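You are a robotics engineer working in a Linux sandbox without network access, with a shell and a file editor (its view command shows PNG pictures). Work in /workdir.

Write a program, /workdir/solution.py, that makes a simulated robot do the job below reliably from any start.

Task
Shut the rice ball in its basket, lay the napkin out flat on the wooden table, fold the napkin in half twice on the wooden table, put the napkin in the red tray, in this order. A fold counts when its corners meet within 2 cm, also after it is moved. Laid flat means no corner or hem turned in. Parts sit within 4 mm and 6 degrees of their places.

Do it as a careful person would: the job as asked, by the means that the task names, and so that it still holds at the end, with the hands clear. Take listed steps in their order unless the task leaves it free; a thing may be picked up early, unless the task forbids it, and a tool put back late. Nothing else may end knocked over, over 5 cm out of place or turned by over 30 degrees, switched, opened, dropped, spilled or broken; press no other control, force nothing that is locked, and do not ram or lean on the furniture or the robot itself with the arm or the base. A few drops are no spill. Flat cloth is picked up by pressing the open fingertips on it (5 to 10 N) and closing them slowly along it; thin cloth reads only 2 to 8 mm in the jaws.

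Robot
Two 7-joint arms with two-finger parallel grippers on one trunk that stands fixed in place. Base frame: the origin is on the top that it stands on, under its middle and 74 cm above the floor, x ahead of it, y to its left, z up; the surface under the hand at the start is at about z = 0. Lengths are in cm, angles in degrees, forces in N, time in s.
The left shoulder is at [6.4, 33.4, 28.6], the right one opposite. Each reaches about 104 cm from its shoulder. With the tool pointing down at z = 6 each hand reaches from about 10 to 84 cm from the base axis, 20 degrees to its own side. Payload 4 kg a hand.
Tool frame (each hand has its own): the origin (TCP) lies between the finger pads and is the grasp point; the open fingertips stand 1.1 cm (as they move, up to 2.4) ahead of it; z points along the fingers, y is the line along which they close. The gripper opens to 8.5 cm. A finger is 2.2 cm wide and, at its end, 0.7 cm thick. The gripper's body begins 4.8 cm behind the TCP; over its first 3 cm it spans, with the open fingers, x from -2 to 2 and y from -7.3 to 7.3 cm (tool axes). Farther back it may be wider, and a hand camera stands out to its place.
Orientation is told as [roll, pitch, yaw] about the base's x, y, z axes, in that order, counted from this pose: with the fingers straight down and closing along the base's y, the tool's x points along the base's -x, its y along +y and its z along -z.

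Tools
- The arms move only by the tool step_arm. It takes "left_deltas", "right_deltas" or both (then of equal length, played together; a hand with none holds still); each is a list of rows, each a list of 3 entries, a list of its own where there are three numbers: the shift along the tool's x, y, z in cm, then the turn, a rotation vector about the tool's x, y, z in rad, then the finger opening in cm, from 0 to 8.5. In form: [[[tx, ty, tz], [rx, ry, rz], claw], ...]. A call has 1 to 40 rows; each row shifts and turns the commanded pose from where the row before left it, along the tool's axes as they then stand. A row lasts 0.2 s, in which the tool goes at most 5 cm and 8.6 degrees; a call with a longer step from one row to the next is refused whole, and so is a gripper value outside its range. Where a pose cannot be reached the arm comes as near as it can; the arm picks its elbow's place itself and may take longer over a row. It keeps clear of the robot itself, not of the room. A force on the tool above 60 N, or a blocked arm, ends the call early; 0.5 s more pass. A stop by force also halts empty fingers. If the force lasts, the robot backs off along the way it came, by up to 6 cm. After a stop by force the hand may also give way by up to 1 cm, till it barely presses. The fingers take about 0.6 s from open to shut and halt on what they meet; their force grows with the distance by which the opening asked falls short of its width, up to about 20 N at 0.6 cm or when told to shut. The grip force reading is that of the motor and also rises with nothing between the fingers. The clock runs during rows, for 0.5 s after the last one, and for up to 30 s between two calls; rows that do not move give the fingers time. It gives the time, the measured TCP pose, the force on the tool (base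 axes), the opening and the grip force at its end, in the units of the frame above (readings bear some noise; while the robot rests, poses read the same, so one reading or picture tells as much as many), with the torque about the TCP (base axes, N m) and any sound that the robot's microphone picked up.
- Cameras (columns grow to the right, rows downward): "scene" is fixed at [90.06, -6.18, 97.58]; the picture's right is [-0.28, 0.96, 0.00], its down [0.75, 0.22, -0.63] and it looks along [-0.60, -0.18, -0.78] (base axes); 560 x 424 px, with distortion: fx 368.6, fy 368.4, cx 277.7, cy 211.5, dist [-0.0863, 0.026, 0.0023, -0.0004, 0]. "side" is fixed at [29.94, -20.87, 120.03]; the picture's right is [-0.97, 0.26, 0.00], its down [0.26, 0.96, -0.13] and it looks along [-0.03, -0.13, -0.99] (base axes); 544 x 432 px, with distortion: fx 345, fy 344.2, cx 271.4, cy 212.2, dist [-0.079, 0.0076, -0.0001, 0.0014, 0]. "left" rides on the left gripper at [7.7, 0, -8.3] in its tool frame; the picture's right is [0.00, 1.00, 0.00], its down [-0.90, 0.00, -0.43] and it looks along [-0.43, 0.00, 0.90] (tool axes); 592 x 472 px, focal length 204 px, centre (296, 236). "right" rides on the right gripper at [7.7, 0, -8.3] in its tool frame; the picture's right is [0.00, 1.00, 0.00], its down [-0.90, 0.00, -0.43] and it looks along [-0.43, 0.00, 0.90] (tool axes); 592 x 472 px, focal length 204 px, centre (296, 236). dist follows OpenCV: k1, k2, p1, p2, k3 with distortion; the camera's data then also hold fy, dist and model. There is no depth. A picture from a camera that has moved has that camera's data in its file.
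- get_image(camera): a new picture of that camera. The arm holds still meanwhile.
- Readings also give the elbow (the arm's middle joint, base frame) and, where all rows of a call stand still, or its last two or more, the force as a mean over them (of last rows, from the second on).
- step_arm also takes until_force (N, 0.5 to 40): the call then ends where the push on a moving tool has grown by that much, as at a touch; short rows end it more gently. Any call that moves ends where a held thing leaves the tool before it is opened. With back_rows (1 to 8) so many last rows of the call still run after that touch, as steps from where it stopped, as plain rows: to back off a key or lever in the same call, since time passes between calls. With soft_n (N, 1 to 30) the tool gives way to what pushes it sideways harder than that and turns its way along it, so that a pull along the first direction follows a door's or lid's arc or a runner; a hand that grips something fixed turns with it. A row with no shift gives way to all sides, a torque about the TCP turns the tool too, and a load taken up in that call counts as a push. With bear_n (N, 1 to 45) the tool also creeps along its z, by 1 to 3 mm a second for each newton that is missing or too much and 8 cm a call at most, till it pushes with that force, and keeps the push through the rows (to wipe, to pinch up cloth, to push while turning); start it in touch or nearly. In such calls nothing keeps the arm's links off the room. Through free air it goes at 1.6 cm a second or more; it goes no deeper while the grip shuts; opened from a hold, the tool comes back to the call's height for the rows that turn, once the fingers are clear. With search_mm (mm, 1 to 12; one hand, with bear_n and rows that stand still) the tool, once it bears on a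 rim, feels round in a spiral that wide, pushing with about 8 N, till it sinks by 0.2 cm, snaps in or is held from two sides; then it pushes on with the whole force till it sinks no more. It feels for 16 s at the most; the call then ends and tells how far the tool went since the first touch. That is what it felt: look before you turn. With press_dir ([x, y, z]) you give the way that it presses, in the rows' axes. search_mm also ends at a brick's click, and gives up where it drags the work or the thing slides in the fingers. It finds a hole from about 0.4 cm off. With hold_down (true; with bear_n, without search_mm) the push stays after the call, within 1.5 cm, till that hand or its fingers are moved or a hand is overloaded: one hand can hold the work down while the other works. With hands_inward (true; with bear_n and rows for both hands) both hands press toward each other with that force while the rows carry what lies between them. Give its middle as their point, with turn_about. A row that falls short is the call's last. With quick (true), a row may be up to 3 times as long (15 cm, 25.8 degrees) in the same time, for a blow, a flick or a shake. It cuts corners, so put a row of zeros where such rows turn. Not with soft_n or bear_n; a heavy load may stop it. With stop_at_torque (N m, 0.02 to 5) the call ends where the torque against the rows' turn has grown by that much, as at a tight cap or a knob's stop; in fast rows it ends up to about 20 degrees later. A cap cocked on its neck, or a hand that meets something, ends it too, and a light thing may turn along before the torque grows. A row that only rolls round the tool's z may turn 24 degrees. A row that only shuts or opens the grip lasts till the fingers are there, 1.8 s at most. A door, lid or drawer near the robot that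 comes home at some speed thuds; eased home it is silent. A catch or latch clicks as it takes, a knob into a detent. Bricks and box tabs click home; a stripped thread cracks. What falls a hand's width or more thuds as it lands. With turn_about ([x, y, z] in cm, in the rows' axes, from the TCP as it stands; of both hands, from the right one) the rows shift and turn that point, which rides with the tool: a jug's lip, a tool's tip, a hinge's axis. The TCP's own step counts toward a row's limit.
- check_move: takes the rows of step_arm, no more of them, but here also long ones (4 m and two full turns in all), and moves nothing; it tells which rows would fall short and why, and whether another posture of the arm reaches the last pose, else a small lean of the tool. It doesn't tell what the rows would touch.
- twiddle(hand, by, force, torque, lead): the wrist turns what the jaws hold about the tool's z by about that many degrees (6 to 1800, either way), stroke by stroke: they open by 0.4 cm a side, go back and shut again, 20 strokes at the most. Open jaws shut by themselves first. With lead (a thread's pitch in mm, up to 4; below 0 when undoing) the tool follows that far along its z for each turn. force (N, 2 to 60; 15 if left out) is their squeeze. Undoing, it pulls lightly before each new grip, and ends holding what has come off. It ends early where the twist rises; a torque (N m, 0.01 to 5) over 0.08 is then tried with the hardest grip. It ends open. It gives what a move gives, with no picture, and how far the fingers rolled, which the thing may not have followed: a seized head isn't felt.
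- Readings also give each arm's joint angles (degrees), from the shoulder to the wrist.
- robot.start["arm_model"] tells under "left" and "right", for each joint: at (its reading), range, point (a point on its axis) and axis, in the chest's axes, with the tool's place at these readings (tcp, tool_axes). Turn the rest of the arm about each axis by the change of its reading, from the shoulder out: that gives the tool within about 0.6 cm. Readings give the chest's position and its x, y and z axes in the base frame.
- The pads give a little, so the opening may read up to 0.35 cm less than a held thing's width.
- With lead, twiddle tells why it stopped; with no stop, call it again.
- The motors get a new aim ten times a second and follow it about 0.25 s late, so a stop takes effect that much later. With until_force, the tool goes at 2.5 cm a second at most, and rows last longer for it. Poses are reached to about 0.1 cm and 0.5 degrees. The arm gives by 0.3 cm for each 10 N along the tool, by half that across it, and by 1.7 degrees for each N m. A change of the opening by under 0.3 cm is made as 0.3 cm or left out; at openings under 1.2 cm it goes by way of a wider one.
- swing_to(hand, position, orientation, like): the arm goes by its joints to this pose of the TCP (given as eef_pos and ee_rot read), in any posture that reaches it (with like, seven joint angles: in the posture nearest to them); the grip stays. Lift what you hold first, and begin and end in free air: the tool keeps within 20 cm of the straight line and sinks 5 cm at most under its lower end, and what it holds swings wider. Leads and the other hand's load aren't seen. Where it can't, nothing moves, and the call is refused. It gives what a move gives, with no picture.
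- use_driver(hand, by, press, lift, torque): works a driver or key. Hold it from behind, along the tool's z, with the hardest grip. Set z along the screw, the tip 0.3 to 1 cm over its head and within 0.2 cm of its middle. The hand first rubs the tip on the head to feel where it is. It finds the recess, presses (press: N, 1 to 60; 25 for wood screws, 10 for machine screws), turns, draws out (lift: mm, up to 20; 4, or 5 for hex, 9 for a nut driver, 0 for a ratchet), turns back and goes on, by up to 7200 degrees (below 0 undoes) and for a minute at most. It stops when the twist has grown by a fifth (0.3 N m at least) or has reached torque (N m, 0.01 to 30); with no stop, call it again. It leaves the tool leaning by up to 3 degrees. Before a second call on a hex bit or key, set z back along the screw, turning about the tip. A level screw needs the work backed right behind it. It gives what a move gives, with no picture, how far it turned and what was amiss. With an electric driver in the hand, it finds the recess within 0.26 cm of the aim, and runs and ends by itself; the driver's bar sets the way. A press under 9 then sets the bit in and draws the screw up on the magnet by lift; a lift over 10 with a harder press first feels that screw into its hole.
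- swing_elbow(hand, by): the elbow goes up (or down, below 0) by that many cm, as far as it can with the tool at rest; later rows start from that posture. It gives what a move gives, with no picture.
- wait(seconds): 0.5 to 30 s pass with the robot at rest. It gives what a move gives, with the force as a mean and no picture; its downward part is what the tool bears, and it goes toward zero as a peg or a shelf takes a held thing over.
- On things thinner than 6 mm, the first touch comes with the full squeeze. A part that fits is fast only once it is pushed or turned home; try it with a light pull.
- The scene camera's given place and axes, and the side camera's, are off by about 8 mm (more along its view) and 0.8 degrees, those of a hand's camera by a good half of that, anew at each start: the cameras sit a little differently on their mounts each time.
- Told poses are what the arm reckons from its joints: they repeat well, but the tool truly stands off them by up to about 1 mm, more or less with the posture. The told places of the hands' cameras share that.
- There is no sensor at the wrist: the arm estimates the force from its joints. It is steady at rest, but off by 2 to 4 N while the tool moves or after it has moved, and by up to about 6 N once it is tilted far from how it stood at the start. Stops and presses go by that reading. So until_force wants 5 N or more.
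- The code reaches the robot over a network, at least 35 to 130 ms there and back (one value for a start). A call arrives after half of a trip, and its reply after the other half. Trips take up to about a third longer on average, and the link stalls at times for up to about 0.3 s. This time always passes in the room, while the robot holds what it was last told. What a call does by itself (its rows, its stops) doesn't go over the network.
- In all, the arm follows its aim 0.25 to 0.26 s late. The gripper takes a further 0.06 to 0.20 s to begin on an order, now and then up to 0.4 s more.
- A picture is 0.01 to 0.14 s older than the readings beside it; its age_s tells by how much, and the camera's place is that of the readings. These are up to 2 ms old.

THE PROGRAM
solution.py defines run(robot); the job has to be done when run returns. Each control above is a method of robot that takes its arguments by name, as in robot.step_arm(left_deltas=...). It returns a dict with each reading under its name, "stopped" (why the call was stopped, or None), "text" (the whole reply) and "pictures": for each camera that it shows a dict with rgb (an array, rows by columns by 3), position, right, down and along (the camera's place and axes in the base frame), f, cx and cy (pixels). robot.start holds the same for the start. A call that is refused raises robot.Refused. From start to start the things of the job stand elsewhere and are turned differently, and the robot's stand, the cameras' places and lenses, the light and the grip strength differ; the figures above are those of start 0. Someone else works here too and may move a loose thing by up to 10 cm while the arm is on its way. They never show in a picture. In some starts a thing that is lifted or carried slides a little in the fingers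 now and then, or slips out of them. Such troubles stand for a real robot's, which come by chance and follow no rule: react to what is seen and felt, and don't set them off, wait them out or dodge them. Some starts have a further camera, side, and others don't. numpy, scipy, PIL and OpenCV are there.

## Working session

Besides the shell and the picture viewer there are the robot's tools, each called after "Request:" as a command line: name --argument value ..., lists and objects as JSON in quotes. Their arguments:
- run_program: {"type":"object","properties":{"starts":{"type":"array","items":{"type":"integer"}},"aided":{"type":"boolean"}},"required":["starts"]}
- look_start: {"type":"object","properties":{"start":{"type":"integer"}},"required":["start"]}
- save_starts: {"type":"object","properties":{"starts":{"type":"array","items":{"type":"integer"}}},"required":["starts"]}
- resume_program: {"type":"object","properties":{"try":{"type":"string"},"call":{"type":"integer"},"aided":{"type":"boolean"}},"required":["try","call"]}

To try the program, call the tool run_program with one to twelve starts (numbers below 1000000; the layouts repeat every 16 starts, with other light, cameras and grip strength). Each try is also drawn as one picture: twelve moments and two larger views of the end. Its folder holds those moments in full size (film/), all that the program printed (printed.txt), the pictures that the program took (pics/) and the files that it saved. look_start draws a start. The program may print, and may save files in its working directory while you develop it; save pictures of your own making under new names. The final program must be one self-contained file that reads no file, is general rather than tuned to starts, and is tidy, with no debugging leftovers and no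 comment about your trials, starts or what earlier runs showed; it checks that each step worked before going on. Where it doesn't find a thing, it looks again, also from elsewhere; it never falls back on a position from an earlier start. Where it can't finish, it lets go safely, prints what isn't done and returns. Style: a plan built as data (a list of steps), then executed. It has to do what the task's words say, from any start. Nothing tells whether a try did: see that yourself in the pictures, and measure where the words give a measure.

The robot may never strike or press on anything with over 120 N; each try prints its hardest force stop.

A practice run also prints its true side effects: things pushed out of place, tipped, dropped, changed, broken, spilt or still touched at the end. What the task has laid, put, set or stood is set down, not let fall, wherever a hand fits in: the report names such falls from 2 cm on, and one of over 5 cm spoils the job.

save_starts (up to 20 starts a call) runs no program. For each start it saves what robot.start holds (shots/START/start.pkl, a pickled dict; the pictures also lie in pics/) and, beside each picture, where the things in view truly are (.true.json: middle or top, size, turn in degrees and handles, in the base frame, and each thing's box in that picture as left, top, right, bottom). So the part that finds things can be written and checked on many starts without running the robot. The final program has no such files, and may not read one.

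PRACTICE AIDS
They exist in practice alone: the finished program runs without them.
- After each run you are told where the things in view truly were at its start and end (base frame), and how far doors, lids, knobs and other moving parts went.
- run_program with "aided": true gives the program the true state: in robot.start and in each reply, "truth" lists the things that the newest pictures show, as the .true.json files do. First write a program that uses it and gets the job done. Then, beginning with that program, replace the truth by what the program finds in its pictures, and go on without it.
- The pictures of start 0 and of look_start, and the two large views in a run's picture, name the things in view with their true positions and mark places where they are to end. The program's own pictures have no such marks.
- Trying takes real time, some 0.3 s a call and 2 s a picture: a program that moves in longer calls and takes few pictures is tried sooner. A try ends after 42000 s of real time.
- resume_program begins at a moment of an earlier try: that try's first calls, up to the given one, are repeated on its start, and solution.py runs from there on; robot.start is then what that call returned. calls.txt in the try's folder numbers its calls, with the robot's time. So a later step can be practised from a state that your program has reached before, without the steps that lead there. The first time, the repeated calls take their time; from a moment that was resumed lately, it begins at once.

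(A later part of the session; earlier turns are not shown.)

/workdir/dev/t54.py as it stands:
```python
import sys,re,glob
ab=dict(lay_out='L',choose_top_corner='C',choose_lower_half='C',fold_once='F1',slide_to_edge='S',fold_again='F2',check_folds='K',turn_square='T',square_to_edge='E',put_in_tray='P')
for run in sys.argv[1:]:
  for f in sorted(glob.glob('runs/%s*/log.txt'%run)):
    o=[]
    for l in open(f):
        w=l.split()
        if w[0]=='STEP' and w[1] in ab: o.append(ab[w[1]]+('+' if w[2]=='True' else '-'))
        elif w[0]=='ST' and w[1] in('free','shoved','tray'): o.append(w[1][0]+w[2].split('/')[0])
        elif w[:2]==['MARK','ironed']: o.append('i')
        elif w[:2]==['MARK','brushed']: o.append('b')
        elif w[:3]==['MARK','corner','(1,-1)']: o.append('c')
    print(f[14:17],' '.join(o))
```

Request:
run_program --starts '[312,313,314,315,316,317,318,319,320,321]' --aided true

```text
start 312: the program ran to its end; ended at 1287 s after 627 calls; force stops 0; side effects: none; picture: runs/092_start312/film.png
truly, at the start (base frame, cm): rice basket middle [43.1, -49.0, 4.0], turned 123.0 degrees; sticky rice ball middle [48.7, -63.7, 3.2], turned 20.0 degrees; woven lid middle [40.3, -83.8, 3.6], turned 51.0 degrees; napkin middle [21.2, -77.9, 1.6], its own corners [[25.7, -77.8, 0.1], [26.8, -87.9, 1.8], [17.1, -89.8, 0.1], [12.7, -62.8, 0.3]], 36% lying open; wooden table top [16.5, -22.5, 0.0], turned -90.0 degrees; rice tray top [35.8, 3.8, 0.4], turned 58.0 degrees; red tray middle [35.8, 3.8, 1.0], turned 58.0 degrees; rice board middle [43.4, -70.3, 0.5], turned 82.0 degrees
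truly, at the end (base frame, cm): rice basket middle [43.2, -49.0, 4.0], turned 123.0 degrees; sticky rice ball middle [43.1, -49.1, 5.6], turned 17.0 degrees; woven lid middle [43.1, -49.1, 7.6], turned 51.0 degrees; napkin middle [31.2, -31.8, 1.5], its own corners [[38.4, -24.4, 0.1], [36.5, -35.7, 0.9], [36.2, -36.5, 0.9], [36.8, -20.9, 0.1]], 20% lying open; wooden table top [16.5, -22.5, 0.0], turned -90.0 degrees; rice tray top [35.6, 4.0, 0.4], turned 59.0 degrees; red tray middle [35.6, 4.0, 1.0], turned 59.0 degrees; rice board middle [43.4, -70.3, 0.5], turned 82.0 degrees
Not yet: lay the napkin out flat.
Not yet: lay the napkin out flat.
Not yet: lay the napkin out flat.
Not yet: lay the napkin out flat.
Not yet: turn the napkin's open side to the front.
Not yet: lay the napkin out flat.
Not yet: check both folds.
Not yet: lay the napkin out flat.
Not yet: lay the napkin out flat.
Not done (dev): lay the napkin out flat.

start 313: the program ran to its end; ended at 1008 s after 493 calls; force stops 0; side effects: none; picture: runs/092_start313/film.png
truly, at the start (base frame, cm): rice basket middle [47.6, -50.3, 4.0], turned 71.0 degrees; sticky rice ball middle [34.3, -62.6, 2.8], turned 140.0 degrees; woven lid middle [42.9, -81.6, 3.7], turned -61.0 degrees; napkin middle [22.9, -78.9, 1.9], its own corners [[25.2, -76.0, 0.1], [30.3, -81.4, 0.1], [21.2, -89.6, 0.1], [10.5, -69.2, 0.1]], 33% lying open; wooden table top [16.5, -22.5, 0.0], turned -90.0 degrees; rice tray top [39.4, 4.1, 0.4], turned 102.0 degrees; red tray middle [39.4, 4.1, 1.0], turned 102.0 degrees; rice board middle [41.2, -69.9, 0.5], turned 90.0 degrees
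truly, at the end (base frame, cm): rice basket middle [47.6, -50.2, 4.0], turned 71.0 degrees; sticky rice ball middle [48.1, -50.2, 5.6], turned 146.0 degrees; woven lid middle [47.6, -50.3, 7.6], turned -62.0 degrees; napkin middle [39.2, 4.7, 0.7], its own corners [[44.7, 15.2, 0.9], [45.2, 14.9, 0.5], [45.4, 14.6, 0.5], [45.3, 15.3, 0.6]], 26% lying open; wooden table top [16.5, -22.5, 0.0], turned -90.0 degrees; rice tray top [38.7, 4.4, 0.4], turned 102.0 degrees; red tray middle [38.7, 4.4, 1.0], turned 102.0 degrees; rice board middle [41.2, -69.9, 0.5], turned 90.0 degrees
Not yet: put the napkin in the tray.
Not yet: see that the tray is empty.
The job is done.

start 314: the program ran to its end; ended at 1278 s after 618 calls; force stops 0; side effects: none; picture: runs/092_start314/film.png
truly, at the start (base frame, cm): rice basket middle [46.6, -53.6, 4.0], turned -172.0 degrees; sticky rice ball middle [38.7, -68.2, 2.3], turned -171.0 degrees; woven lid middle [38.1, -87.2, 3.6], turned -131.0 degrees; napkin middle [19.5, -83.9, 1.7], its own corners [[22.6, -81.3, 0.1], [30.0, -86.2, 1.6], [20.4, -93.1, 0.1], [5.0, -76.0, 0.1]], 32% lying open; wooden table top [16.5, -27.5, 0.0], turned -90.0 degrees; rice tray top [39.9, -0.4, 0.4], turned 92.0 degrees; red tray middle [39.9, -0.4, 1.0], turned 92.0 degrees
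truly, at the end (base frame, cm): rice basket middle [46.5, -53.5, 4.0], turned -171.0 degrees; sticky rice ball middle [46.8, -53.5, 5.6], turned -170.0 degrees; woven lid middle [46.4, -53.5, 7.6], turned -130.0 degrees; napkin middle [39.9, -1.1, 0.7], its own corners [[47.6, 7.8, 0.7], [47.3, 7.9, 0.6], [47.7, 8.1, 0.9], [47.7, 8.4, 0.8]], 26% lying open; wooden table top [16.5, -27.5, 0.0], turned -90.0 degrees; rice tray top [39.5, -0.8, 0.4], turned 92.0 degrees; red tray middle [39.5, -0.8, 1.0], turned 92.0 degrees
Not yet: lay the napkin out flat.
Not yet: lay the napkin out flat.
Not yet: put the napkin in the tray.
Not yet: see that the tray is empty.
Not yet: lay the napkin out flat.
Not yet: lay the napkin out flat.
The job is done.

start 315: the program ran to its end; ended at 1286 s after 600 calls; force stops 0; side effects: none; picture: runs/092_start315/film.png
truly, at the start (base frame, cm): rice basket middle [43.1, -51.7, 4.0], turned 162.0 degrees; sticky rice ball middle [46.4, -71.5, 2.2], turned 29.0 degrees; woven lid middle [33.0, -87.1, 3.6], turned -70.0 degrees; napkin middle [10.0, -80.6, 1.8], its own corners [[14.1, -78.3, 0.1], [18.7, -86.1, 0.8], [10.5, -91.1, 0.1], [-2.4, -70.8, 0.1]], 28% lying open; wooden table top [11.5, -27.5, 0.0], turned -90.0 degrees; rice tray top [31.5, -5.9, 0.4], turned 81.0 degrees; red tray middle [31.5, -5.9, 1.0], turned 81.0 degrees; rice board middle [38.6, -76.8, 0.5], turned 96.0 degrees
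truly, at the end (base frame, cm): rice basket middle [43.1, -51.6, 4.0], turned 161.0 degrees; sticky rice ball middle [43.2, -51.7, 5.6], turned 32.0 degrees; woven lid middle [43.0, -51.6, 7.6], turned -74.0 degrees; napkin middle [31.6, -6.3, 0.7], its own corners [[40.7, 1.4, 0.5], [40.8, 0.8, 0.5], [41.0, 1.5, 0.8], [41.1, 1.2, 0.8]], 26% lying open; wooden table top [11.5, -27.5, 0.0], turned -90.0 degrees; rice tray top [31.1, -6.1, 0.4], turned 82.0 degrees; red tray middle [31.1, -6.1, 1.0], turned 82.0 degrees
Not yet: put the napkin in the tray.
Not yet: see that the tray is empty.
Not yet: lay the napkin out flat.
Not yet: lay the napkin out flat.
Not yet: lay the napkin out flat.
The job is done.

start 316: the program ran to its end; ended at 1414 s after 658 calls; force stops 0; side effects: none; picture: runs/092_start316/film.png
truly, at the start (base frame, cm): rice basket middle [50.1, -47.3, 4.0], turned -20.0 degrees; sticky rice ball middle [38.7, -60.2, 2.9], turned 66.0 degrees; woven lid middle [41.2, -76.9, 3.6], turned 2.0 degrees; napkin middle [16.5, -79.9, 1.7], its own corners [[21.2, -77.9, 0.1], [23.5, -87.3, 1.8], [14.1, -89.0, 0.1], [4.7, -68.6, 0.4]], 31% lying open; wooden table top [16.5, -22.5, 0.0], turned -90.0 degrees; rice tray top [38.4, 3.4, 0.4], turned 89.0 degrees; red tray middle [38.4, 3.4, 1.0], turned 89.0 degrees; rice board middle [46.2, -66.9, 0.5], turned 96.0 degrees
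truly, at the end (base frame, cm): rice basket middle [50.5, -47.4, 4.0], turned -21.0 degrees; sticky rice ball middle [51.1, -47.6, 5.6], turned 66.0 degrees; woven lid middle [50.4, -47.4, 7.6], turned 1.0 degrees; napkin middle [46.7, -17.6, 0.3], its own corners [[54.7, -8.4, 0.3], [54.6, -9.5, 0.6], [53.6, -8.2, 0.4], [54.1, -8.6, 0.4]], 26% lying open; wooden table top [16.5, -22.5, 0.0], turned -90.0 degrees; rice tray top [38.3, 3.3, 0.4], turned 90.0 degrees; red tray middle [38.3, 3.3, 1.0], turned 90.0 degrees; rice board middle [46.2, -66.9, 0.5], turned 96.0 degrees
Not yet: lay the napkin out flat.
Not yet: put the napkin in the tray.
Not yet: see that the tray is empty.
Not yet: lay the napkin out flat.
Not yet: lay the napkin out flat.
Not yet: lay the napkin out flat.
Not yet: lay the napkin out flat.
Not yet: lay the napkin out flat.
Not yet: turn the napkin's open side to the front.
Not done (dev): see that the tray is empty.

start 317: the program ran to its end; ended at 1048 s after 504 calls; force stops 0; side effects: none; picture: runs/092_start317/film.png
truly, at the start (base frame, cm): rice basket middle [44.1, -49.5, 4.0], turned 44.0 degrees; sticky rice ball middle [35.6, -70.7, 2.2], turned 14.0 degrees; woven lid middle [48.5, -80.7, 3.7], turned -70.0 degrees; napkin middle [17.0, -73.2, 1.7], its own corners [[20.6, -71.5, 0.1], [27.1, -75.1, 1.2], [15.2, -84.8, 0.1], [4.3, -62.5, 0.1]], 33% lying open; wooden table top [16.5, -22.5, 0.0], turned -90.0 degrees; rice tray top [35.5, 1.9, 0.4], turned 100.0 degrees; rice board middle [45.5, -70.0, 0.5], turned 90.0 degrees; red tray middle [35.5, 1.9, 1.0], turned 100.0 degrees
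truly, at the end (base frame, cm): rice basket middle [44.0, -49.4, 4.0], turned 44.0 degrees; sticky rice ball middle [44.0, -49.2, 5.6], turned 11.0 degrees; woven lid middle [43.9, -49.4, 7.6], turned -67.0 degrees; napkin middle [35.5, 2.2, 0.7], its own corners [[42.4, 12.1, 1.0], [42.6, 11.1, 1.2], [42.3, 12.1, 1.1], [42.3, 12.0, 1.0]], 26% lying open; wooden table top [16.5, -22.5, 0.0], turned -90.0 degrees; rice tray top [35.3, 1.9, 0.4], turned 101.0 degrees; red tray middle [35.3, 1.9, 1.0], turned 101.0 degrees; rice board middle [45.5, -70.0, 0.5], turned 90.0 degrees
Not yet: lay the napkin out flat.
Not yet: put the napkin in the tray.
Not yet: see that the tray is empty.
Not yet: lay the napkin out flat.
The job is done.

start 318: the program ran to its end; ended at 1292 s after 629 calls; force stops 0; side effects: none; picture: runs/092_start318/film.png
truly, at the start (base frame, cm): rice basket middle [44.6, -47.0, 4.0], turned -78.0 degrees; sticky rice ball middle [39.0, -59.2, 2.2], turned 13.0 degrees; woven lid middle [41.7, -77.0, 3.8], turned -23.0 degrees; napkin middle [15.9, -76.6, 1.7], its own corners [[21.6, -75.3, 0.9], [22.4, -84.8, 1.0], [11.9, -87.3, 0.1], [10.2, -61.2, 0.1]], 34% lying open; wooden table top [16.5, -22.5, 0.0], turned -90.0 degrees; rice tray top [36.5, 2.0, 0.4], turned 79.0 degrees; red tray middle [36.5, 2.0, 1.0], turned 79.0 degrees; rice board middle [47.3, -70.3, 0.5], turned 86.0 degrees
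truly, at the end (base frame, cm): rice basket middle [44.6, -47.0, 4.0], turned -78.0 degrees; sticky rice ball middle [44.6, -47.0, 5.6], turned 12.0 degrees; woven lid middle [44.6, -47.1, 7.6], turned -23.0 degrees; napkin middle [31.8, -14.5, 1.0], its own corners [[52.9, -24.1, 0.5], [19.2, -26.7, 0.1], [17.7, -0.9, 0.9], [41.4, -12.6, 1.4]], 46% lying open; wooden table top [16.5, -22.5, 0.0], turned -90.0 degrees; rice tray top [36.5, 2.1, 0.4], turned 79.0 degrees; red tray middle [36.5, 2.1, 1.0], turned 79.0 degrees; rice board middle [47.3, -70.3, 0.5], turned 86.0 degrees
Not yet: put the napkin in the tray.
Not yet: see that the tray is empty.
Not yet: lay the napkin out flat.
Not yet: lay the napkin out flat.
Not yet: lay the napkin out flat.
Not yet: lay the napkin out flat.
Not yet: lay the napkin out flat.
Not yet: lay the napkin out flat.
Not yet: lay the napkin out flat.
Not yet: lay the napkin out flat.
Not yet: lay the napkin out flat.
Not yet: lay the napkin out flat.
Not yet: lay the napkin out flat.
Not yet: lay the napkin out flat.
Not yet: lay the napkin out flat.
Not yet: lay the napkin out flat.
Not done (dev): lay the napkin out flat.

start 319: the program ran to its end; ended at 1499 s after 731 calls; force stops 0; side effects: none; picture: runs/092_start319/film.png
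truly, at the start (base frame, cm): rice basket middle [50.4, -50.7, 4.0], turned 79.0 degrees; sticky rice ball middle [34.5, -63.5, 3.2], turned -32.0 degrees; woven lid middle [35.6, -81.6, 3.6], turned -128.0 degrees; napkin middle [12.5, -75.2, 1.7], its own corners [[17.6, -72.9, 0.1], [19.5, -83.6, 1.8], [6.5, -83.6, 0.1], [2.0, -63.6, 0.2]], 32% lying open; wooden table top [16.5, -22.5, 0.0], turned -90.0 degrees; rice tray top [38.1, 1.3, 0.4], turned 91.0 degrees; red tray middle [38.1, 1.3, 1.0], turned 91.0 degrees; rice board middle [41.0, -71.1, 0.5], turned 103.0 degrees
truly, at the end (base frame, cm): rice basket middle [50.5, -50.6, 4.0], turned 79.0 degrees; sticky rice ball middle [50.4, -50.4, 5.6], turned -34.0 degrees; woven lid middle [50.4, -50.7, 7.6], turned -129.0 degrees; napkin middle [38.7, 1.3, 0.8], its own corners [[46.1, 10.6, 1.2], [46.2, 10.4, 1.8], [46.3, 10.0, 0.5], [46.1, 9.8, 0.6]], 25% lying open; wooden table top [16.5, -22.5, 0.0], turned -90.0 degrees; rice tray top [37.6, 1.2, 0.4], turned 92.0 degrees; red tray middle [37.6, 1.2, 1.0], turned 92.0 degrees; rice board middle [41.0, -71.1, 0.5], turned 103.0 degrees
Not yet: lay the napkin out flat.
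Not yet: put the napkin in the tray.
Not yet: see that the tray is empty.
Not yet: lay the napkin out flat.
Not yet: lay the napkin out flat.
Not yet: lay the napkin out flat.
Not yet: lay the napkin out flat.
The job is done.

start 320: the program ran to its end; ended at 1317 s after 652 calls; force stops 0; side effects: none; picture: runs/092_start320/film.png
truly, at the start (base frame, cm): rice basket middle [42.8, -52.2, 4.0], turned 108.0 degrees; sticky rice ball middle [53.8, -67.6, 2.8], turned 100.0 degrees; woven lid middle [36.8, -77.9, 3.7], turned -43.0 degrees; napkin middle [16.2, -72.6, 1.8], its own corners [[19.8, -67.7, 0.1], [25.5, -76.9, 1.8], [16.2, -82.4, 0.1], [0.8, -65.4, 0.2]], 35% lying open; wooden table top [16.5, -22.5, 0.0], turned -90.0 degrees; rice tray top [35.7, 5.5, 0.4], turned 95.0 degrees; rice board middle [45.1, -74.0, 0.5], turned 78.0 degrees; red tray middle [35.7, 5.5, 1.0], turned 95.0 degrees
truly, at the end (base frame, cm): rice basket middle [42.5, -52.2, 4.0], turned 111.0 degrees; sticky rice ball middle [41.5, -52.3, 5.6], turned 103.0 degrees; woven lid middle [42.5, -52.2, 7.6], turned -57.0 degrees; napkin middle [37.4, -13.1, 0.8], its own corners [[56.7, -24.5, 0.6], [50.2, -4.6, 0.2], [23.3, -3.5, 0.1], [21.5, -26.9, 0.8]], 54% lying open; wooden table top [16.5, -22.5, 0.0], turned -90.0 degrees; rice tray top [35.3, 5.6, 0.4], turned 95.0 degrees; red tray middle [35.3, 5.6, 1.0], turned 95.0 degrees
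Not yet: put the lid on the basket.
Not yet: lay the napkin out flat.
Not yet: lay the napkin out flat.
Not yet: put the napkin in the tray.
Not yet: see that the tray is empty.
Not yet: lay the napkin out flat.
Not yet: lay the napkin out flat.
Not yet: see that the corners that will go under lie flat.
Not done (dev): lay the napkin out flat.

start 321: the program ran to its end; ended at 1312 s after 662 calls; force stops 0; side effects: none; picture: runs/092_start321/film.png
truly, at the start (base frame, cm): rice basket middle [45.5, -45.8, 4.0], turned -148.0 degrees; sticky rice ball middle [55.3, -66.9, 2.2], turned -6.0 degrees; woven lid middle [43.1, -77.4, 3.6], turned -57.0 degrees; napkin middle [18.8, -71.6, 1.8], its own corners [[21.5, -67.8, 0.1], [28.6, -72.0, 2.2], [21.7, -83.9, 0.1], [6.1, -66.1, 0.1]], 37% lying open; wooden table top [16.5, -17.5, 0.0], turned -90.0 degrees; rice tray top [38.3, 9.1, 0.4], turned 78.0 degrees; red tray middle [38.3, 9.1, 1.0], turned 78.0 degrees; rice board middle [47.2, -65.7, 0.5], turned 82.0 degrees
truly, at the end (base frame, cm): rice basket middle [45.6, -45.8, 4.0], turned -147.0 degrees; sticky rice ball middle [45.3, -45.8, 5.6], turned -3.0 degrees; woven lid middle [45.6, -45.9, 7.6], turned -57.0 degrees; napkin middle [33.0, -11.5, 0.5], its own corners [[49.3, -27.9, 0.3], [16.1, -24.5, 1.7], [18.7, 2.8, 0.1], [49.0, -6.5, 1.4]], 64% lying open; wooden table top [16.5, -17.5, 0.0], turned -90.0 degrees; rice tray top [38.2, 9.1, 0.4], turned 78.0 degrees; red tray middle [38.2, 9.1, 1.0], turned 78.0 degrees; rice board middle [47.2, -65.5, 0.5], turned 82.0 degrees
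Not yet: lay the napkin out flat.
Not yet: see that the corners that will go under lie flat.
Not yet: check both folds.
Not yet: lay the napkin out flat.
Not yet: lay the napkin out flat.
Not yet: lay the napkin out flat.
Not yet: lay the napkin out flat.
Not yet: lay the napkin out flat.
Not yet: lay the napkin out flat.
Not yet: lay the napkin out flat.
Not yet: lay the napkin out flat.
Not yet: lay the napkin out flat.
Not yet: lay the napkin out flat.
Not done (dev): lay the napkin out flat.
```

```bash
cd /workdir; python3 dev/t54.py 092; python3 dev/t45.py 092_start318 | cut -c1-150; python3 dev/t45.py 092_start321 | cut -c1-150;  for d in runs/092_*; do echo -n "${d: -3} "; grep -A1 "^   MEET" $d/log.txt | grep -v '^--' | awk '/MEET/{m=$2"/"$3"="$4} /ST meet/{printf "[%s t%s] ", m, $3}'; echo; done
```

```text
312 L- L- L- b L- L+ C+ b F1+ S+ f2.7 F2+ K+ s2.7 T- L- b L+ C+ F1+ S+ f2.0 F2+ K- L- L- L-
313 L+ C+ F1+ S+ f1.9 F2+ K+ s1.8 T+ s2.1 E+ t1.6 P+ L+ C+ F1+ S+ f1.4 F2+ K+ s1.2 T+ s1.8 E+ t1.1 P+
314 L- b L- L+ C+ b F1+ S+ f1.1 F2+ K+ s1.0 T+ s1.3 E+ t1.0 P+ L- L- L+ C+ F1+ S+ f1.2 F2+ K+ s1.2 T+ s1.1 E+ t0.7 P+
315 L+ C+ F1+ S+ f1.0 F2+ K+ s0.9 T+ s1.2 E+ t0.8 P+ L- L- L- L+ C+ F1+ S+ f1.0 F2+ K+ s0.9 T+ s0.9 s1.0 E+ t0.9 P+
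316 L- L+ C+ F1+ S+ f1.7 F2+ K+ s1.6 T+ s2.1 E+ t1.7 P+ L- L- L- L- b L- L+ C+ F1+ S+ f1.1 F2+ K+ s1.7 T-
317 L- L+ C+ F1+ S+ f1.6 F2+ K+ s1.6 T+ s1.7 E+ t1.8 P+ L- L+ C+ F1+ S+ f0.7 F2+ K+ s0.8 T+ s0.8 E+ t1.2 P+
318 L+ C+ F1+ S+ f0.7 F2+ K+ s0.6 T+ s0.7 E+ t0.6 P- L- L- L- L- L- L- L- L- L- L- L- L- L- L- L-
319 L- b L+ C+ F1+ S+ f2.4 F2+ K+ s2.4 T+ s2.3 E+ t2.1 P+ L- L- L- L- L+ C+ F1+ S+ f1.8 F2+ K+ s1.5 T+ s2.0 E+ t1.5 P+
320 L- L- L+ C+ F1+ S+ f3.0 F2+ K+ s2.9 T+ s2.8 E+ t2.5 P+ L- L- b L+ b C- L-
321 L- L+ C- L+ C+ F1+ S+ f2.0 F2+ K- L- L- L- L- L- L- L- L- b L- L- L-
== 092_start318
128 lay T Q P[0.2] A0.83 P[0.16] T41.9 laid0.48 D0.79 P[0.16] T33.0 laid0.93 a0.99/0.96[0.3,0.0,0.8,-0.0] 0.49 a1.00/0.97[0.3,0.1,0.7,-0.0] 0.35
319 lay F Q P[0.2] A0.89 P[0.16] T29.5 laid0.19 D- a0.23/0.23
367 lay F Q P[0.23] A0.83 P[0.16] T32.2 laid0.41 D0.7 P[0.16] T33.0 laid0.84 a0.90/0.86 a0.91/0.88
391 lay F H[6,8,8,3]fwd P[0.16,0.16] T32.5 laid0.86 a0.94/0.88[0.9,1.5,1.1,0.4] 2.75 a0.93/0.90
415 lay F H[6,8,8,4]fwd P[0.2,0.16] T32.4 laid0.87 a0.91/0.88[0.5,2.0,1.7,0.9] 3.28 a0.93/0.90
439 lay F H[4,5,7,3]fwd P[0.2,0.2] T31.3 laid0.84 a0.90/0.87[1.0,0.6,2.0,1.7] 2.40 a0.93/0.90
461 lay F H[4,3,7,4]comb P[0.82,0.2] T32.7 laid0.83 a0.90/0.88 a0.92/0.88
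476 lay F H[8,4,8,2]comb P[0.2,0.2] T31.2 laid0.81 a0.87/0.84
491 lay F H[0,6,8,7]comb P[0.2,0.2] T30.1 laid0.82 a0.89/0.86
509 lay F H[7,7,7,1]comb P[0.2,0.23] T31.2 laid0.80 a0.86/0.83
531 lay F H[0,7,7,4]fwd P[0.2,0.16] T31.4 laid0.86 a0.93/0.91[2.5,0.9,0.5,3.2] 2.87 a0.95/0.92[2.6,0.8,0.1,3.3] 3.48
553 lay F H[-3,6,8,-7]fwd P[0.2,0.16] T30.5 laid0.87 a0.94/0.91[2.3,0.9,0.4,3.1] 3.33 a0.94/0.92[1.3,2.1,1.3,1.8] 2.00
570 lay F H[3,-0,4,1]comb P[0.12,0.2] T33.0 laid0.81 a0.88/0.84
585 lay F H[5,8,5,3]comb P[0.27,0.2] T30.6 laid0.76 a0.83/0.80
600 lay F H[3,5,8,3]comb P[0.23,0.23] T28.2 laid0.69 a0.75/0.73
617 lay F H[5,5,8,0]comb P[0.23,0.7] T26.7 laid0.69 a0.75/0.74
== 092_start321
122 lay F Q P[0.2] A0.90 P[0.17] T41.9 laid0.46 D0.57 P[0.2] T32.9 laid0.86 a0.92/0.89[2.9,0.8,0.3,0.0] 3.21 a0.96/0.93[0.1,1.1,0.6,0.3] 1.62
153 lay T H[8,5,7,8]fwd P[0.17,0.11] T33.1 laid0.94 a0.99/0.96[0.5,0.1,0.4,1.0] 1.41 a1.00/0.97[0.2,1.2,0.5,0.2] 1.42 a1.01/0.99[0.6,0.0,0.2,0.5] 0.74
210 lay T H[8,6,8,8]comb P[0.2,0.17] T32.6 laid0.93 a1.00/0.97[0.8,0.3,-0.0,0.4] 1.03 a1.01/0.99[0.2,0.1,0.5,0.3] 0.47
305 lay F Q P[0.2] A0.79 a0.24/0.23
347 lay F Q P[0.28] A0.84 P[0.17] T40.0 laid0.37 D0.83 P[0.76] T32.5 laid0.39 a0.36/0.39
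385 lay F Q P[0.25] A0.28 P[0.17] T39.0 laid0.29 D0.62 P[0.2] T29.5 laid0.77 a0.83/0.81
401 lay F H[1,8,6,-1]fwd P[0.17,0.17] T27.7 laid0.84 a0.89/0.85
425 lay F H[6,4,8,6]comb P[0.17,0.25] T31.6 laid0.89 a0.93/0.90 a0.96/0.93[2.4,0.5,0.9,-0.1] 2.77
459 lay F H[-2,9,6,6]comb P[0.2,0.17] T32.1 laid0.90 a0.97/0.94[-0.1,0.4,0.5,1.0] 1.44 a1.00/0.97[0.0,0.5,0.5,0.9] 1.34 a1.00/0.97[-0.0,0.5,0.5,0.9] 1
491 lay F H[7,8,8,6]comb P[0.2,0.17] T33.1 laid0.92 a0.99/0.97[1.1,0.4,0.9,0.0] 1.22 a1.01/0.98[1.1,0.4,1.0,-0.1] 1.32 a1.01/0.98[1.2,0.4,0.8,-0.1] 1.
525 lay F H[5,8,6,8]comb P[0.2,0.17] T31.5 laid0.93 a0.99/0.95[-0.1,0.4,0.5,1.6] 1.81 a1.01/0.97[0.4,1.1,0.1,0.4] 1.32 a1.02/0.98[0.1,0.5,0.4,1.1] 1.3
570 lay F H[7,8,8,5]comb P[0.17,0.17] T32.9 laid0.92 a0.99/0.96[1.4,0.4,0.9,0.0] 1.17 a1.01/0.97[1.7,0.5,1.0,-0.1] 1.33 a1.01/0.97[1.7,0.4,0.9,-0.0] 1
604 lay F H[2,8,5,7]comb P[0.17,0.17] T33.2 laid0.94 a1.00/0.96[0.9,0.5,0.9,0.4] 1.41 a1.01/0.98[-0.0,0.8,0.5,0.8] 1.30 a1.01/0.98[-0.0,1.0,0.5,0.9] 1
650 lay F H[7,6,8,6]comb P[0.17,0.0] P[0.73,0.2] T33.2 laid0.87 a0.98/0.95[1.5,-0.0,0.6,0.8] 2.54 a1.00/0.97[1.0,0.0,0.7,0.8] 1.60 a1.00/0.97[1.1,0.0,
312 [1.06/1.10=1.72 t2.7/2.7] [1.15/1.20=1.87 t2.7/2.7] [1.63/1.00=2.27 t2.0/1.9] 
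313 [0.28/0.40=0.53 t1.9/1.9] [0.23/0.40=0.49 t1.8/1.8] [0.31/0.40=0.55 t1.6/1.6] [0.64/1.00=1.28 t1.4/1.0] [0.55/0.90=1.13 t1.2/0.9] [0.29/0.60=0.70 t1.1/0.9] 
314 [0.37/1.00=1.10 t1.1/0.4] [0.42/0.90=1.04 t1.0/0.5] [0.38/0.80=0.93 t1.0/0.6] [0.48/0.80=1.00 t1.2/1.2] [0.43/0.50=0.73 t1.2/1.2] [0.07/0.60=0.61 t0.7/0.7] 
315 [0.52/0.60=0.89 t1.0/0.9] [0.53/0.40=0.77 t0.9/0.8] [0.11/0.50=0.52 t0.8/0.6] [0.93/0.70=1.36 t1.0/0.9] [0.80/0.70=1.22 t0.9/0.8] [0.24/0.50=0.58 t0.9/0.8] 
316 [0.34/1.20=1.27 t1.7/1.3] [0.26/1.20=1.24 t1.6/1.3] [0.14/1.00=1.02 t1.7/1.4] [0.95/1.00=1.56 t1.1/1.1] [1.41/0.80=1.94 t1.7/1.7] 
317 [0.68/0.50=0.99 t1.6/1.6] [0.71/0.50=1.02 t1.6/1.6] [0.70/0.40=0.96 t1.8/1.8] [0.49/0.80=1.01 t0.7/0.6] [0.67/0.80=1.16 t0.8/0.7] [0.57/0.90=1.15 t1.2/1.1] 
318 [0.24/0.70=0.76 t0.7/0.6] [0.33/0.60=0.73 t0.6/0.6] [3.64/1.70=4.86 t0.6/0.6] 
319 [0.72/0.90=1.28 t2.4/2.4] [0.36/0.80=0.92 t2.4/2.4] [0.22/0.70=0.75 t2.1/2.1] [0.59/1.60=1.76 t1.8/1.0] [0.61/1.30=1.51 t1.5/0.6] [0.29/1.30=1.35 t1.5/0.8] 
320 [0.67/1.10=1.38 t3.0/3.0] [0.43/1.00=1.14 t2.9/2.9] [0.20/0.80=0.84 t2.5/2.4] 
321 [1.42/1.20=2.14 t2.0/1.7] 
```

```bash
cd /workdir && for s in 319 320 313 312 317; do echo == $s; awk '/STEP choose_lower_half True/{c++} c==1' runs/092_start$s/log.txt | grep -E "   ST (strip|slid|held|free|tray)|MARK corner|PINCH \[[0-9.,]*\]$|GOAL|peek" | cut -c1-150 | head -11;  awk '/STEP choose_lower_half True/{c++} c==0' runs/092_start$s/log.txt | grep -E "NAP v|SHORT" | tail -3 | cut -c1-150 | head -2; done
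```

```text
== 319
   ST strip 35.1/35.1 (-17.9 1.0|0.6) (16.7 0.9|2.5) (17.1 -1.0|1.7) (-16.7 -0.9|0.2) o0.50 t2.5
   MARK corner (1,1) hue -0.03 steep 0.02 [[-0.1,-0.4,2.5],[0.3,-2.3,1.7]]
   MARK corner (-1,1) hue 0.02 steep 0.01 [[0.1,0.1,0.6],[1.3,-1.8,0.2]]
   ST slid 34.9/34.9 (-17.8 0.6|0.6) (16.6 1.4|2.2) (17.1 -0.5|1.5) (-16.6 -1.3|0.2) o0.49 t2.2
   PINCH [0.28,0.24]
   ST held 35.0/35.0 (-17.8 0.1|0.6) (16.8 0.8|1.2) (17.2 -0.1|0.6) (-16.7 -1.8|0.2) o0.49 t1.6
   GOAL [0.4,2.4] [-0.3,1.8]
   ST free 2.4/2.4 (0.1 0.5|0.1) (-0.1 0.5|0.3) (-0.6 -0.4|0.2) (1.2 -1.5|0.1) o0.26 t2.0
   MARK peek/far [-0.1,0.1] [0.7,0.3]
   MARK corner (-1,1) hue 0.06 steep 0.05 [[1.0,0.8,0.1],[0.8,0.8,0.3],[0.3,-0.1,0.2],[2.1,-1.2,0.1]]
   MARK corner (-1,1) hue 0.06 steep 0.05 [[1.0,0.8,0.1],[0.8,0.8,0.3],[0.3,-0.1,0.2],[2.1,-1.2,0.1]]
   NAP v22 [[14.3,7.9,0.3],[49.2,10.6,0.1],[52.2,-23.6,0.1],[18.4,-27.0,0.1]] 0.96 top 1.20
   NAP v23 [[14.3,7.9,0.3],[49.2,10.6,0.1],[52.2,-23.6,0.1],[18.4,-27.0,0.1]] 0.96 top 1.20
== 320
   ST strip 36.0/36.0 (17.9 0.1|0.2) (-16.2 -1.8|0.1) (-18.1 -0.0|1.0) (16.2 0.1|0.4) o0.51 t1.9
   MARK corner (1,1) hue 0.03 steep 0.07 [[1.1,-0.6,0.2],[-0.6,-0.6,0.4]]
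   MARK corner (-1,1) hue 0.04 steep 0.02 [[1.7,-2.3,0.1],[-0.1,-0.5,1.0]]
   ST slid 35.6/35.6 (17.8 0.4|-0.2) (-16.1 -1.8|0.1) (-17.8 -0.1|1.2) (16.1 0.2|0.2) o0.50 t1.6
   PINCH [0.15,0.2]
   ST held 35.4/35.4 (17.3 0.0|0.8) (-16.4 -1.8|0.1) (-18.1 -0.1|1.1) (16.4 0.3|0.9) o0.50 t1.6
   GOAL [0.2,2.1] [0.4,2.6]
   ST free 3.0/3.0 (-0.9 -0.1|0.4) (1.8 -1.5|0.0) (0.1 0.5|0.1) (-0.1 0.1|0.7) o0.26 t1.9
   MARK peek/far [0.2,0.1] [0.6,0.3]
   MARK corner (-1,1) hue -0.01 steep 0.03 [[0.2,0.1,0.4],[2.9,-1.2,0.0],[1.2,0.7,0.1],[1.0,0.4,0.7]]
   MARK corner (-1,1) hue -0.01 steep 0.03 [[0.2,0.1,0.4],[2.9,-1.2,0.0],[1.2,0.7,0.1],[1.0,0.4,0.7]]
   NAP v37 [[51.9,-22.9,0.1],[17.0,-24.0,1.0],[14.9,10.9,0.8],[49.3,11.7,0.1]] 0.99 top 1.30
   NAP v38 [[51.9,-22.9,0.1],[17.0,-24.0,1.0],[14.9,10.9,0.8],[49.3,11.7,0.1]] 0.99 top 1.30
== 313
   ST strip 36.1/36.1 (-17.1 -0.1|0.1) (18.2 -0.2|0.2) (17.1 0.1|1.3) (-17.8 0.2|0.3) o0.51 t1.5
   MARK corner (1,1) hue -0.01 steep 0.02 [[0.9,-0.4,0.2],[-0.2,-0.1,1.3]]
   MARK corner (-1,1) hue 0.00 steep 0.03 [[0.9,-0.5,0.1],[0.2,-0.2,0.3]]
   ST slid 35.6/35.6 (-17.3 -0.2|0.1) (17.6 -0.1|-1.4) (17.3 0.2|0.4) (-18.0 0.1|0.3) o0.51 t1.4
   PINCH [0.19,0.19]
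   ST held 35.8/35.8 (-17.2 0.0|0.1) (18.0 -0.6|1.3) (17.2 0.0|1.6) (-17.9 0.2|0.3) o0.50 t1.6
   GOAL [0.1,2.3] [0.9,3.1]
   ST free 1.9/1.9 (1.1 -0.3|0.1) (-0.8 0.0|0.1) (-0.4 0.0|0.1) (0.4 0.0|0.1) o0.26 t1.8
   MARK peek/far [-0.1,0.3] [0.3,0.0]
   MARK corner (-1,1) hue 0.02 steep 0.05 [[2.1,-0.2,0.1],[0.2,0.1,0.1],[0.6,0.1,0.1],[1.4,0.1,0.1]]
   MARK corner (-1,1) hue 0.02 steep 0.05 [[2.1,-0.2,0.1],[0.2,0.1,0.1],[0.6,0.1,0.1],[1.4,0.1,0.1]]
   NAP v15 [[16.0,-24.9,1.0],[51.1,-24.8,0.1],[49.7,10.0,1.1],[14.5,10.0,0.1]] 0.97 top 1.10
   NAP v16 [[16.0,-24.9,1.0],[51.1,-24.8,0.1],[49.7,10.0,1.1],[14.5,10.0,0.1]] 0.97 top 1.10
== 312
   ST strip 35.5/35.5 (-17.9 0.1|0.1) (16.9 -0.1|0.3) (17.6 0.5|1.3) (-16.9 -1.1|0.4) o0.51 t1.6
   MARK corner (1,1) hue -0.12 steep 0.01 [[-0.8,-1.0,0.3],[-0.1,-0.3,1.3]]
   MARK corner (-1,1) hue 0.50 steep 0.34 [[-0.0,-1.0,0.1],[1.0,-2.3,0.4]]
   MARK corner (-1,1) hue 0.01 steep 0.02 [[-3.6,2.8,0.1],[-2.5,1.5,0.2]]
   ST slid 36.0/36.0 (-18.0 0.7|0.1) (16.9 -0.1|-0.2) (18.0 0.1|0.4) (-16.9 -0.5|0.2) o0.51 t1.5
   PINCH [0.21,0.21]
   ST held 35.9/35.9 (-18.1 1.1|0.1) (16.9 -0.1|1.1) (17.8 0.1|1.4) (-16.9 -0.1|0.2) o0.51 t1.5
   GOAL [0.1,2.4] [0.2,2.3]
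   ST free 2.7/2.7 (-0.0 0.3|0.1) (0.1 -0.2|0.8) (-0.8 0.3|0.1) (1.7 -0.9|0.3) o0.26 t2.0
   MARK peek/far [0.4,0.0] [1.0,0.2]
   MARK corner (-1,1) hue 0.02 steep 0.07 [[0.2,0.5,0.1],[0.3,-0.0,0.8],[-0.5,0.5,0.1],[1.9,-0.7,0.3]]
   NAP v31 [[20.3,-24.7,1.1],[55.0,-22.9,0.1],[54.1,12.1,1.3],[19.5,8.2,0.1]] 0.98 top 1.30
   NAP v32 [[20.3,-24.7,1.1],[55.0,-22.9,0.1],[54.1,12.1,1.3],[19.5,8.2,0.1]] 0.98 top 1.30
== 317
   ST strip 35.6/35.6 (-17.8 -0.2|0.5) (17.5 -0.1|0.4) (17.9 0.1|0.5) (-17.6 0.2|0.5) o0.50 t1.1
   MARK corner (1,1) hue -0.06 steep 0.01 [[-0.2,-0.2,0.4],[0.1,-0.0,0.5]]
   MARK corner (-1,1) hue 0.00 steep 0.02 [[-0.0,-0.3,0.5],[0.2,0.1,0.5]]
   ST slid 35.4/35.4 (-17.6 -0.5|0.5) (17.4 0.1|-0.5) (17.8 0.4|-0.4) (-17.4 -0.1|0.5) o0.51 t0.8
   PINCH [0.2,0.2]
   ST held 34.7/34.7 (-17.4 0.0|0.5) (16.9 -0.2|0.8) (17.2 0.0|1.0) (-16.9 0.4|0.4) o0.50 t2.0
   GOAL [0.9,2.0] [0.9,2.4]
   ST free 1.6/1.6 (0.2 0.2|0.3) (-0.2 -0.2|0.5) (-0.4 -0.3|0.1) (0.9 0.6|0.3) o0.25 t1.9
   MARK peek/far [0.2,0.2] [0.7,0.2]
   MARK corner (-1,1) hue 0.03 steep 0.04 [[0.4,0.4,0.3],[-0.1,0.0,0.5],[-0.3,-0.1,0.1],[1.0,0.8,0.3]]
   MARK corner (-1,1) hue 0.03 steep 0.04 [[0.4,0.4,0.3],[-0.1,0.0,0.5],[-0.3,-0.1,0.1],[1.0,0.8,0.3]]
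   NAP v14 [[15.9,-25.7,0.1],[50.9,-25.9,0.1],[51.5,9.6,0.1],[16.1,9.8,0.1]] 0.98 top 1.10
   NAP v15 [[15.9,-25.7,0.1],[50.9,-25.9,0.1],[51.5,9.6,0.1],[16.1,9.8,0.1]] 0.98 top 1.10
```

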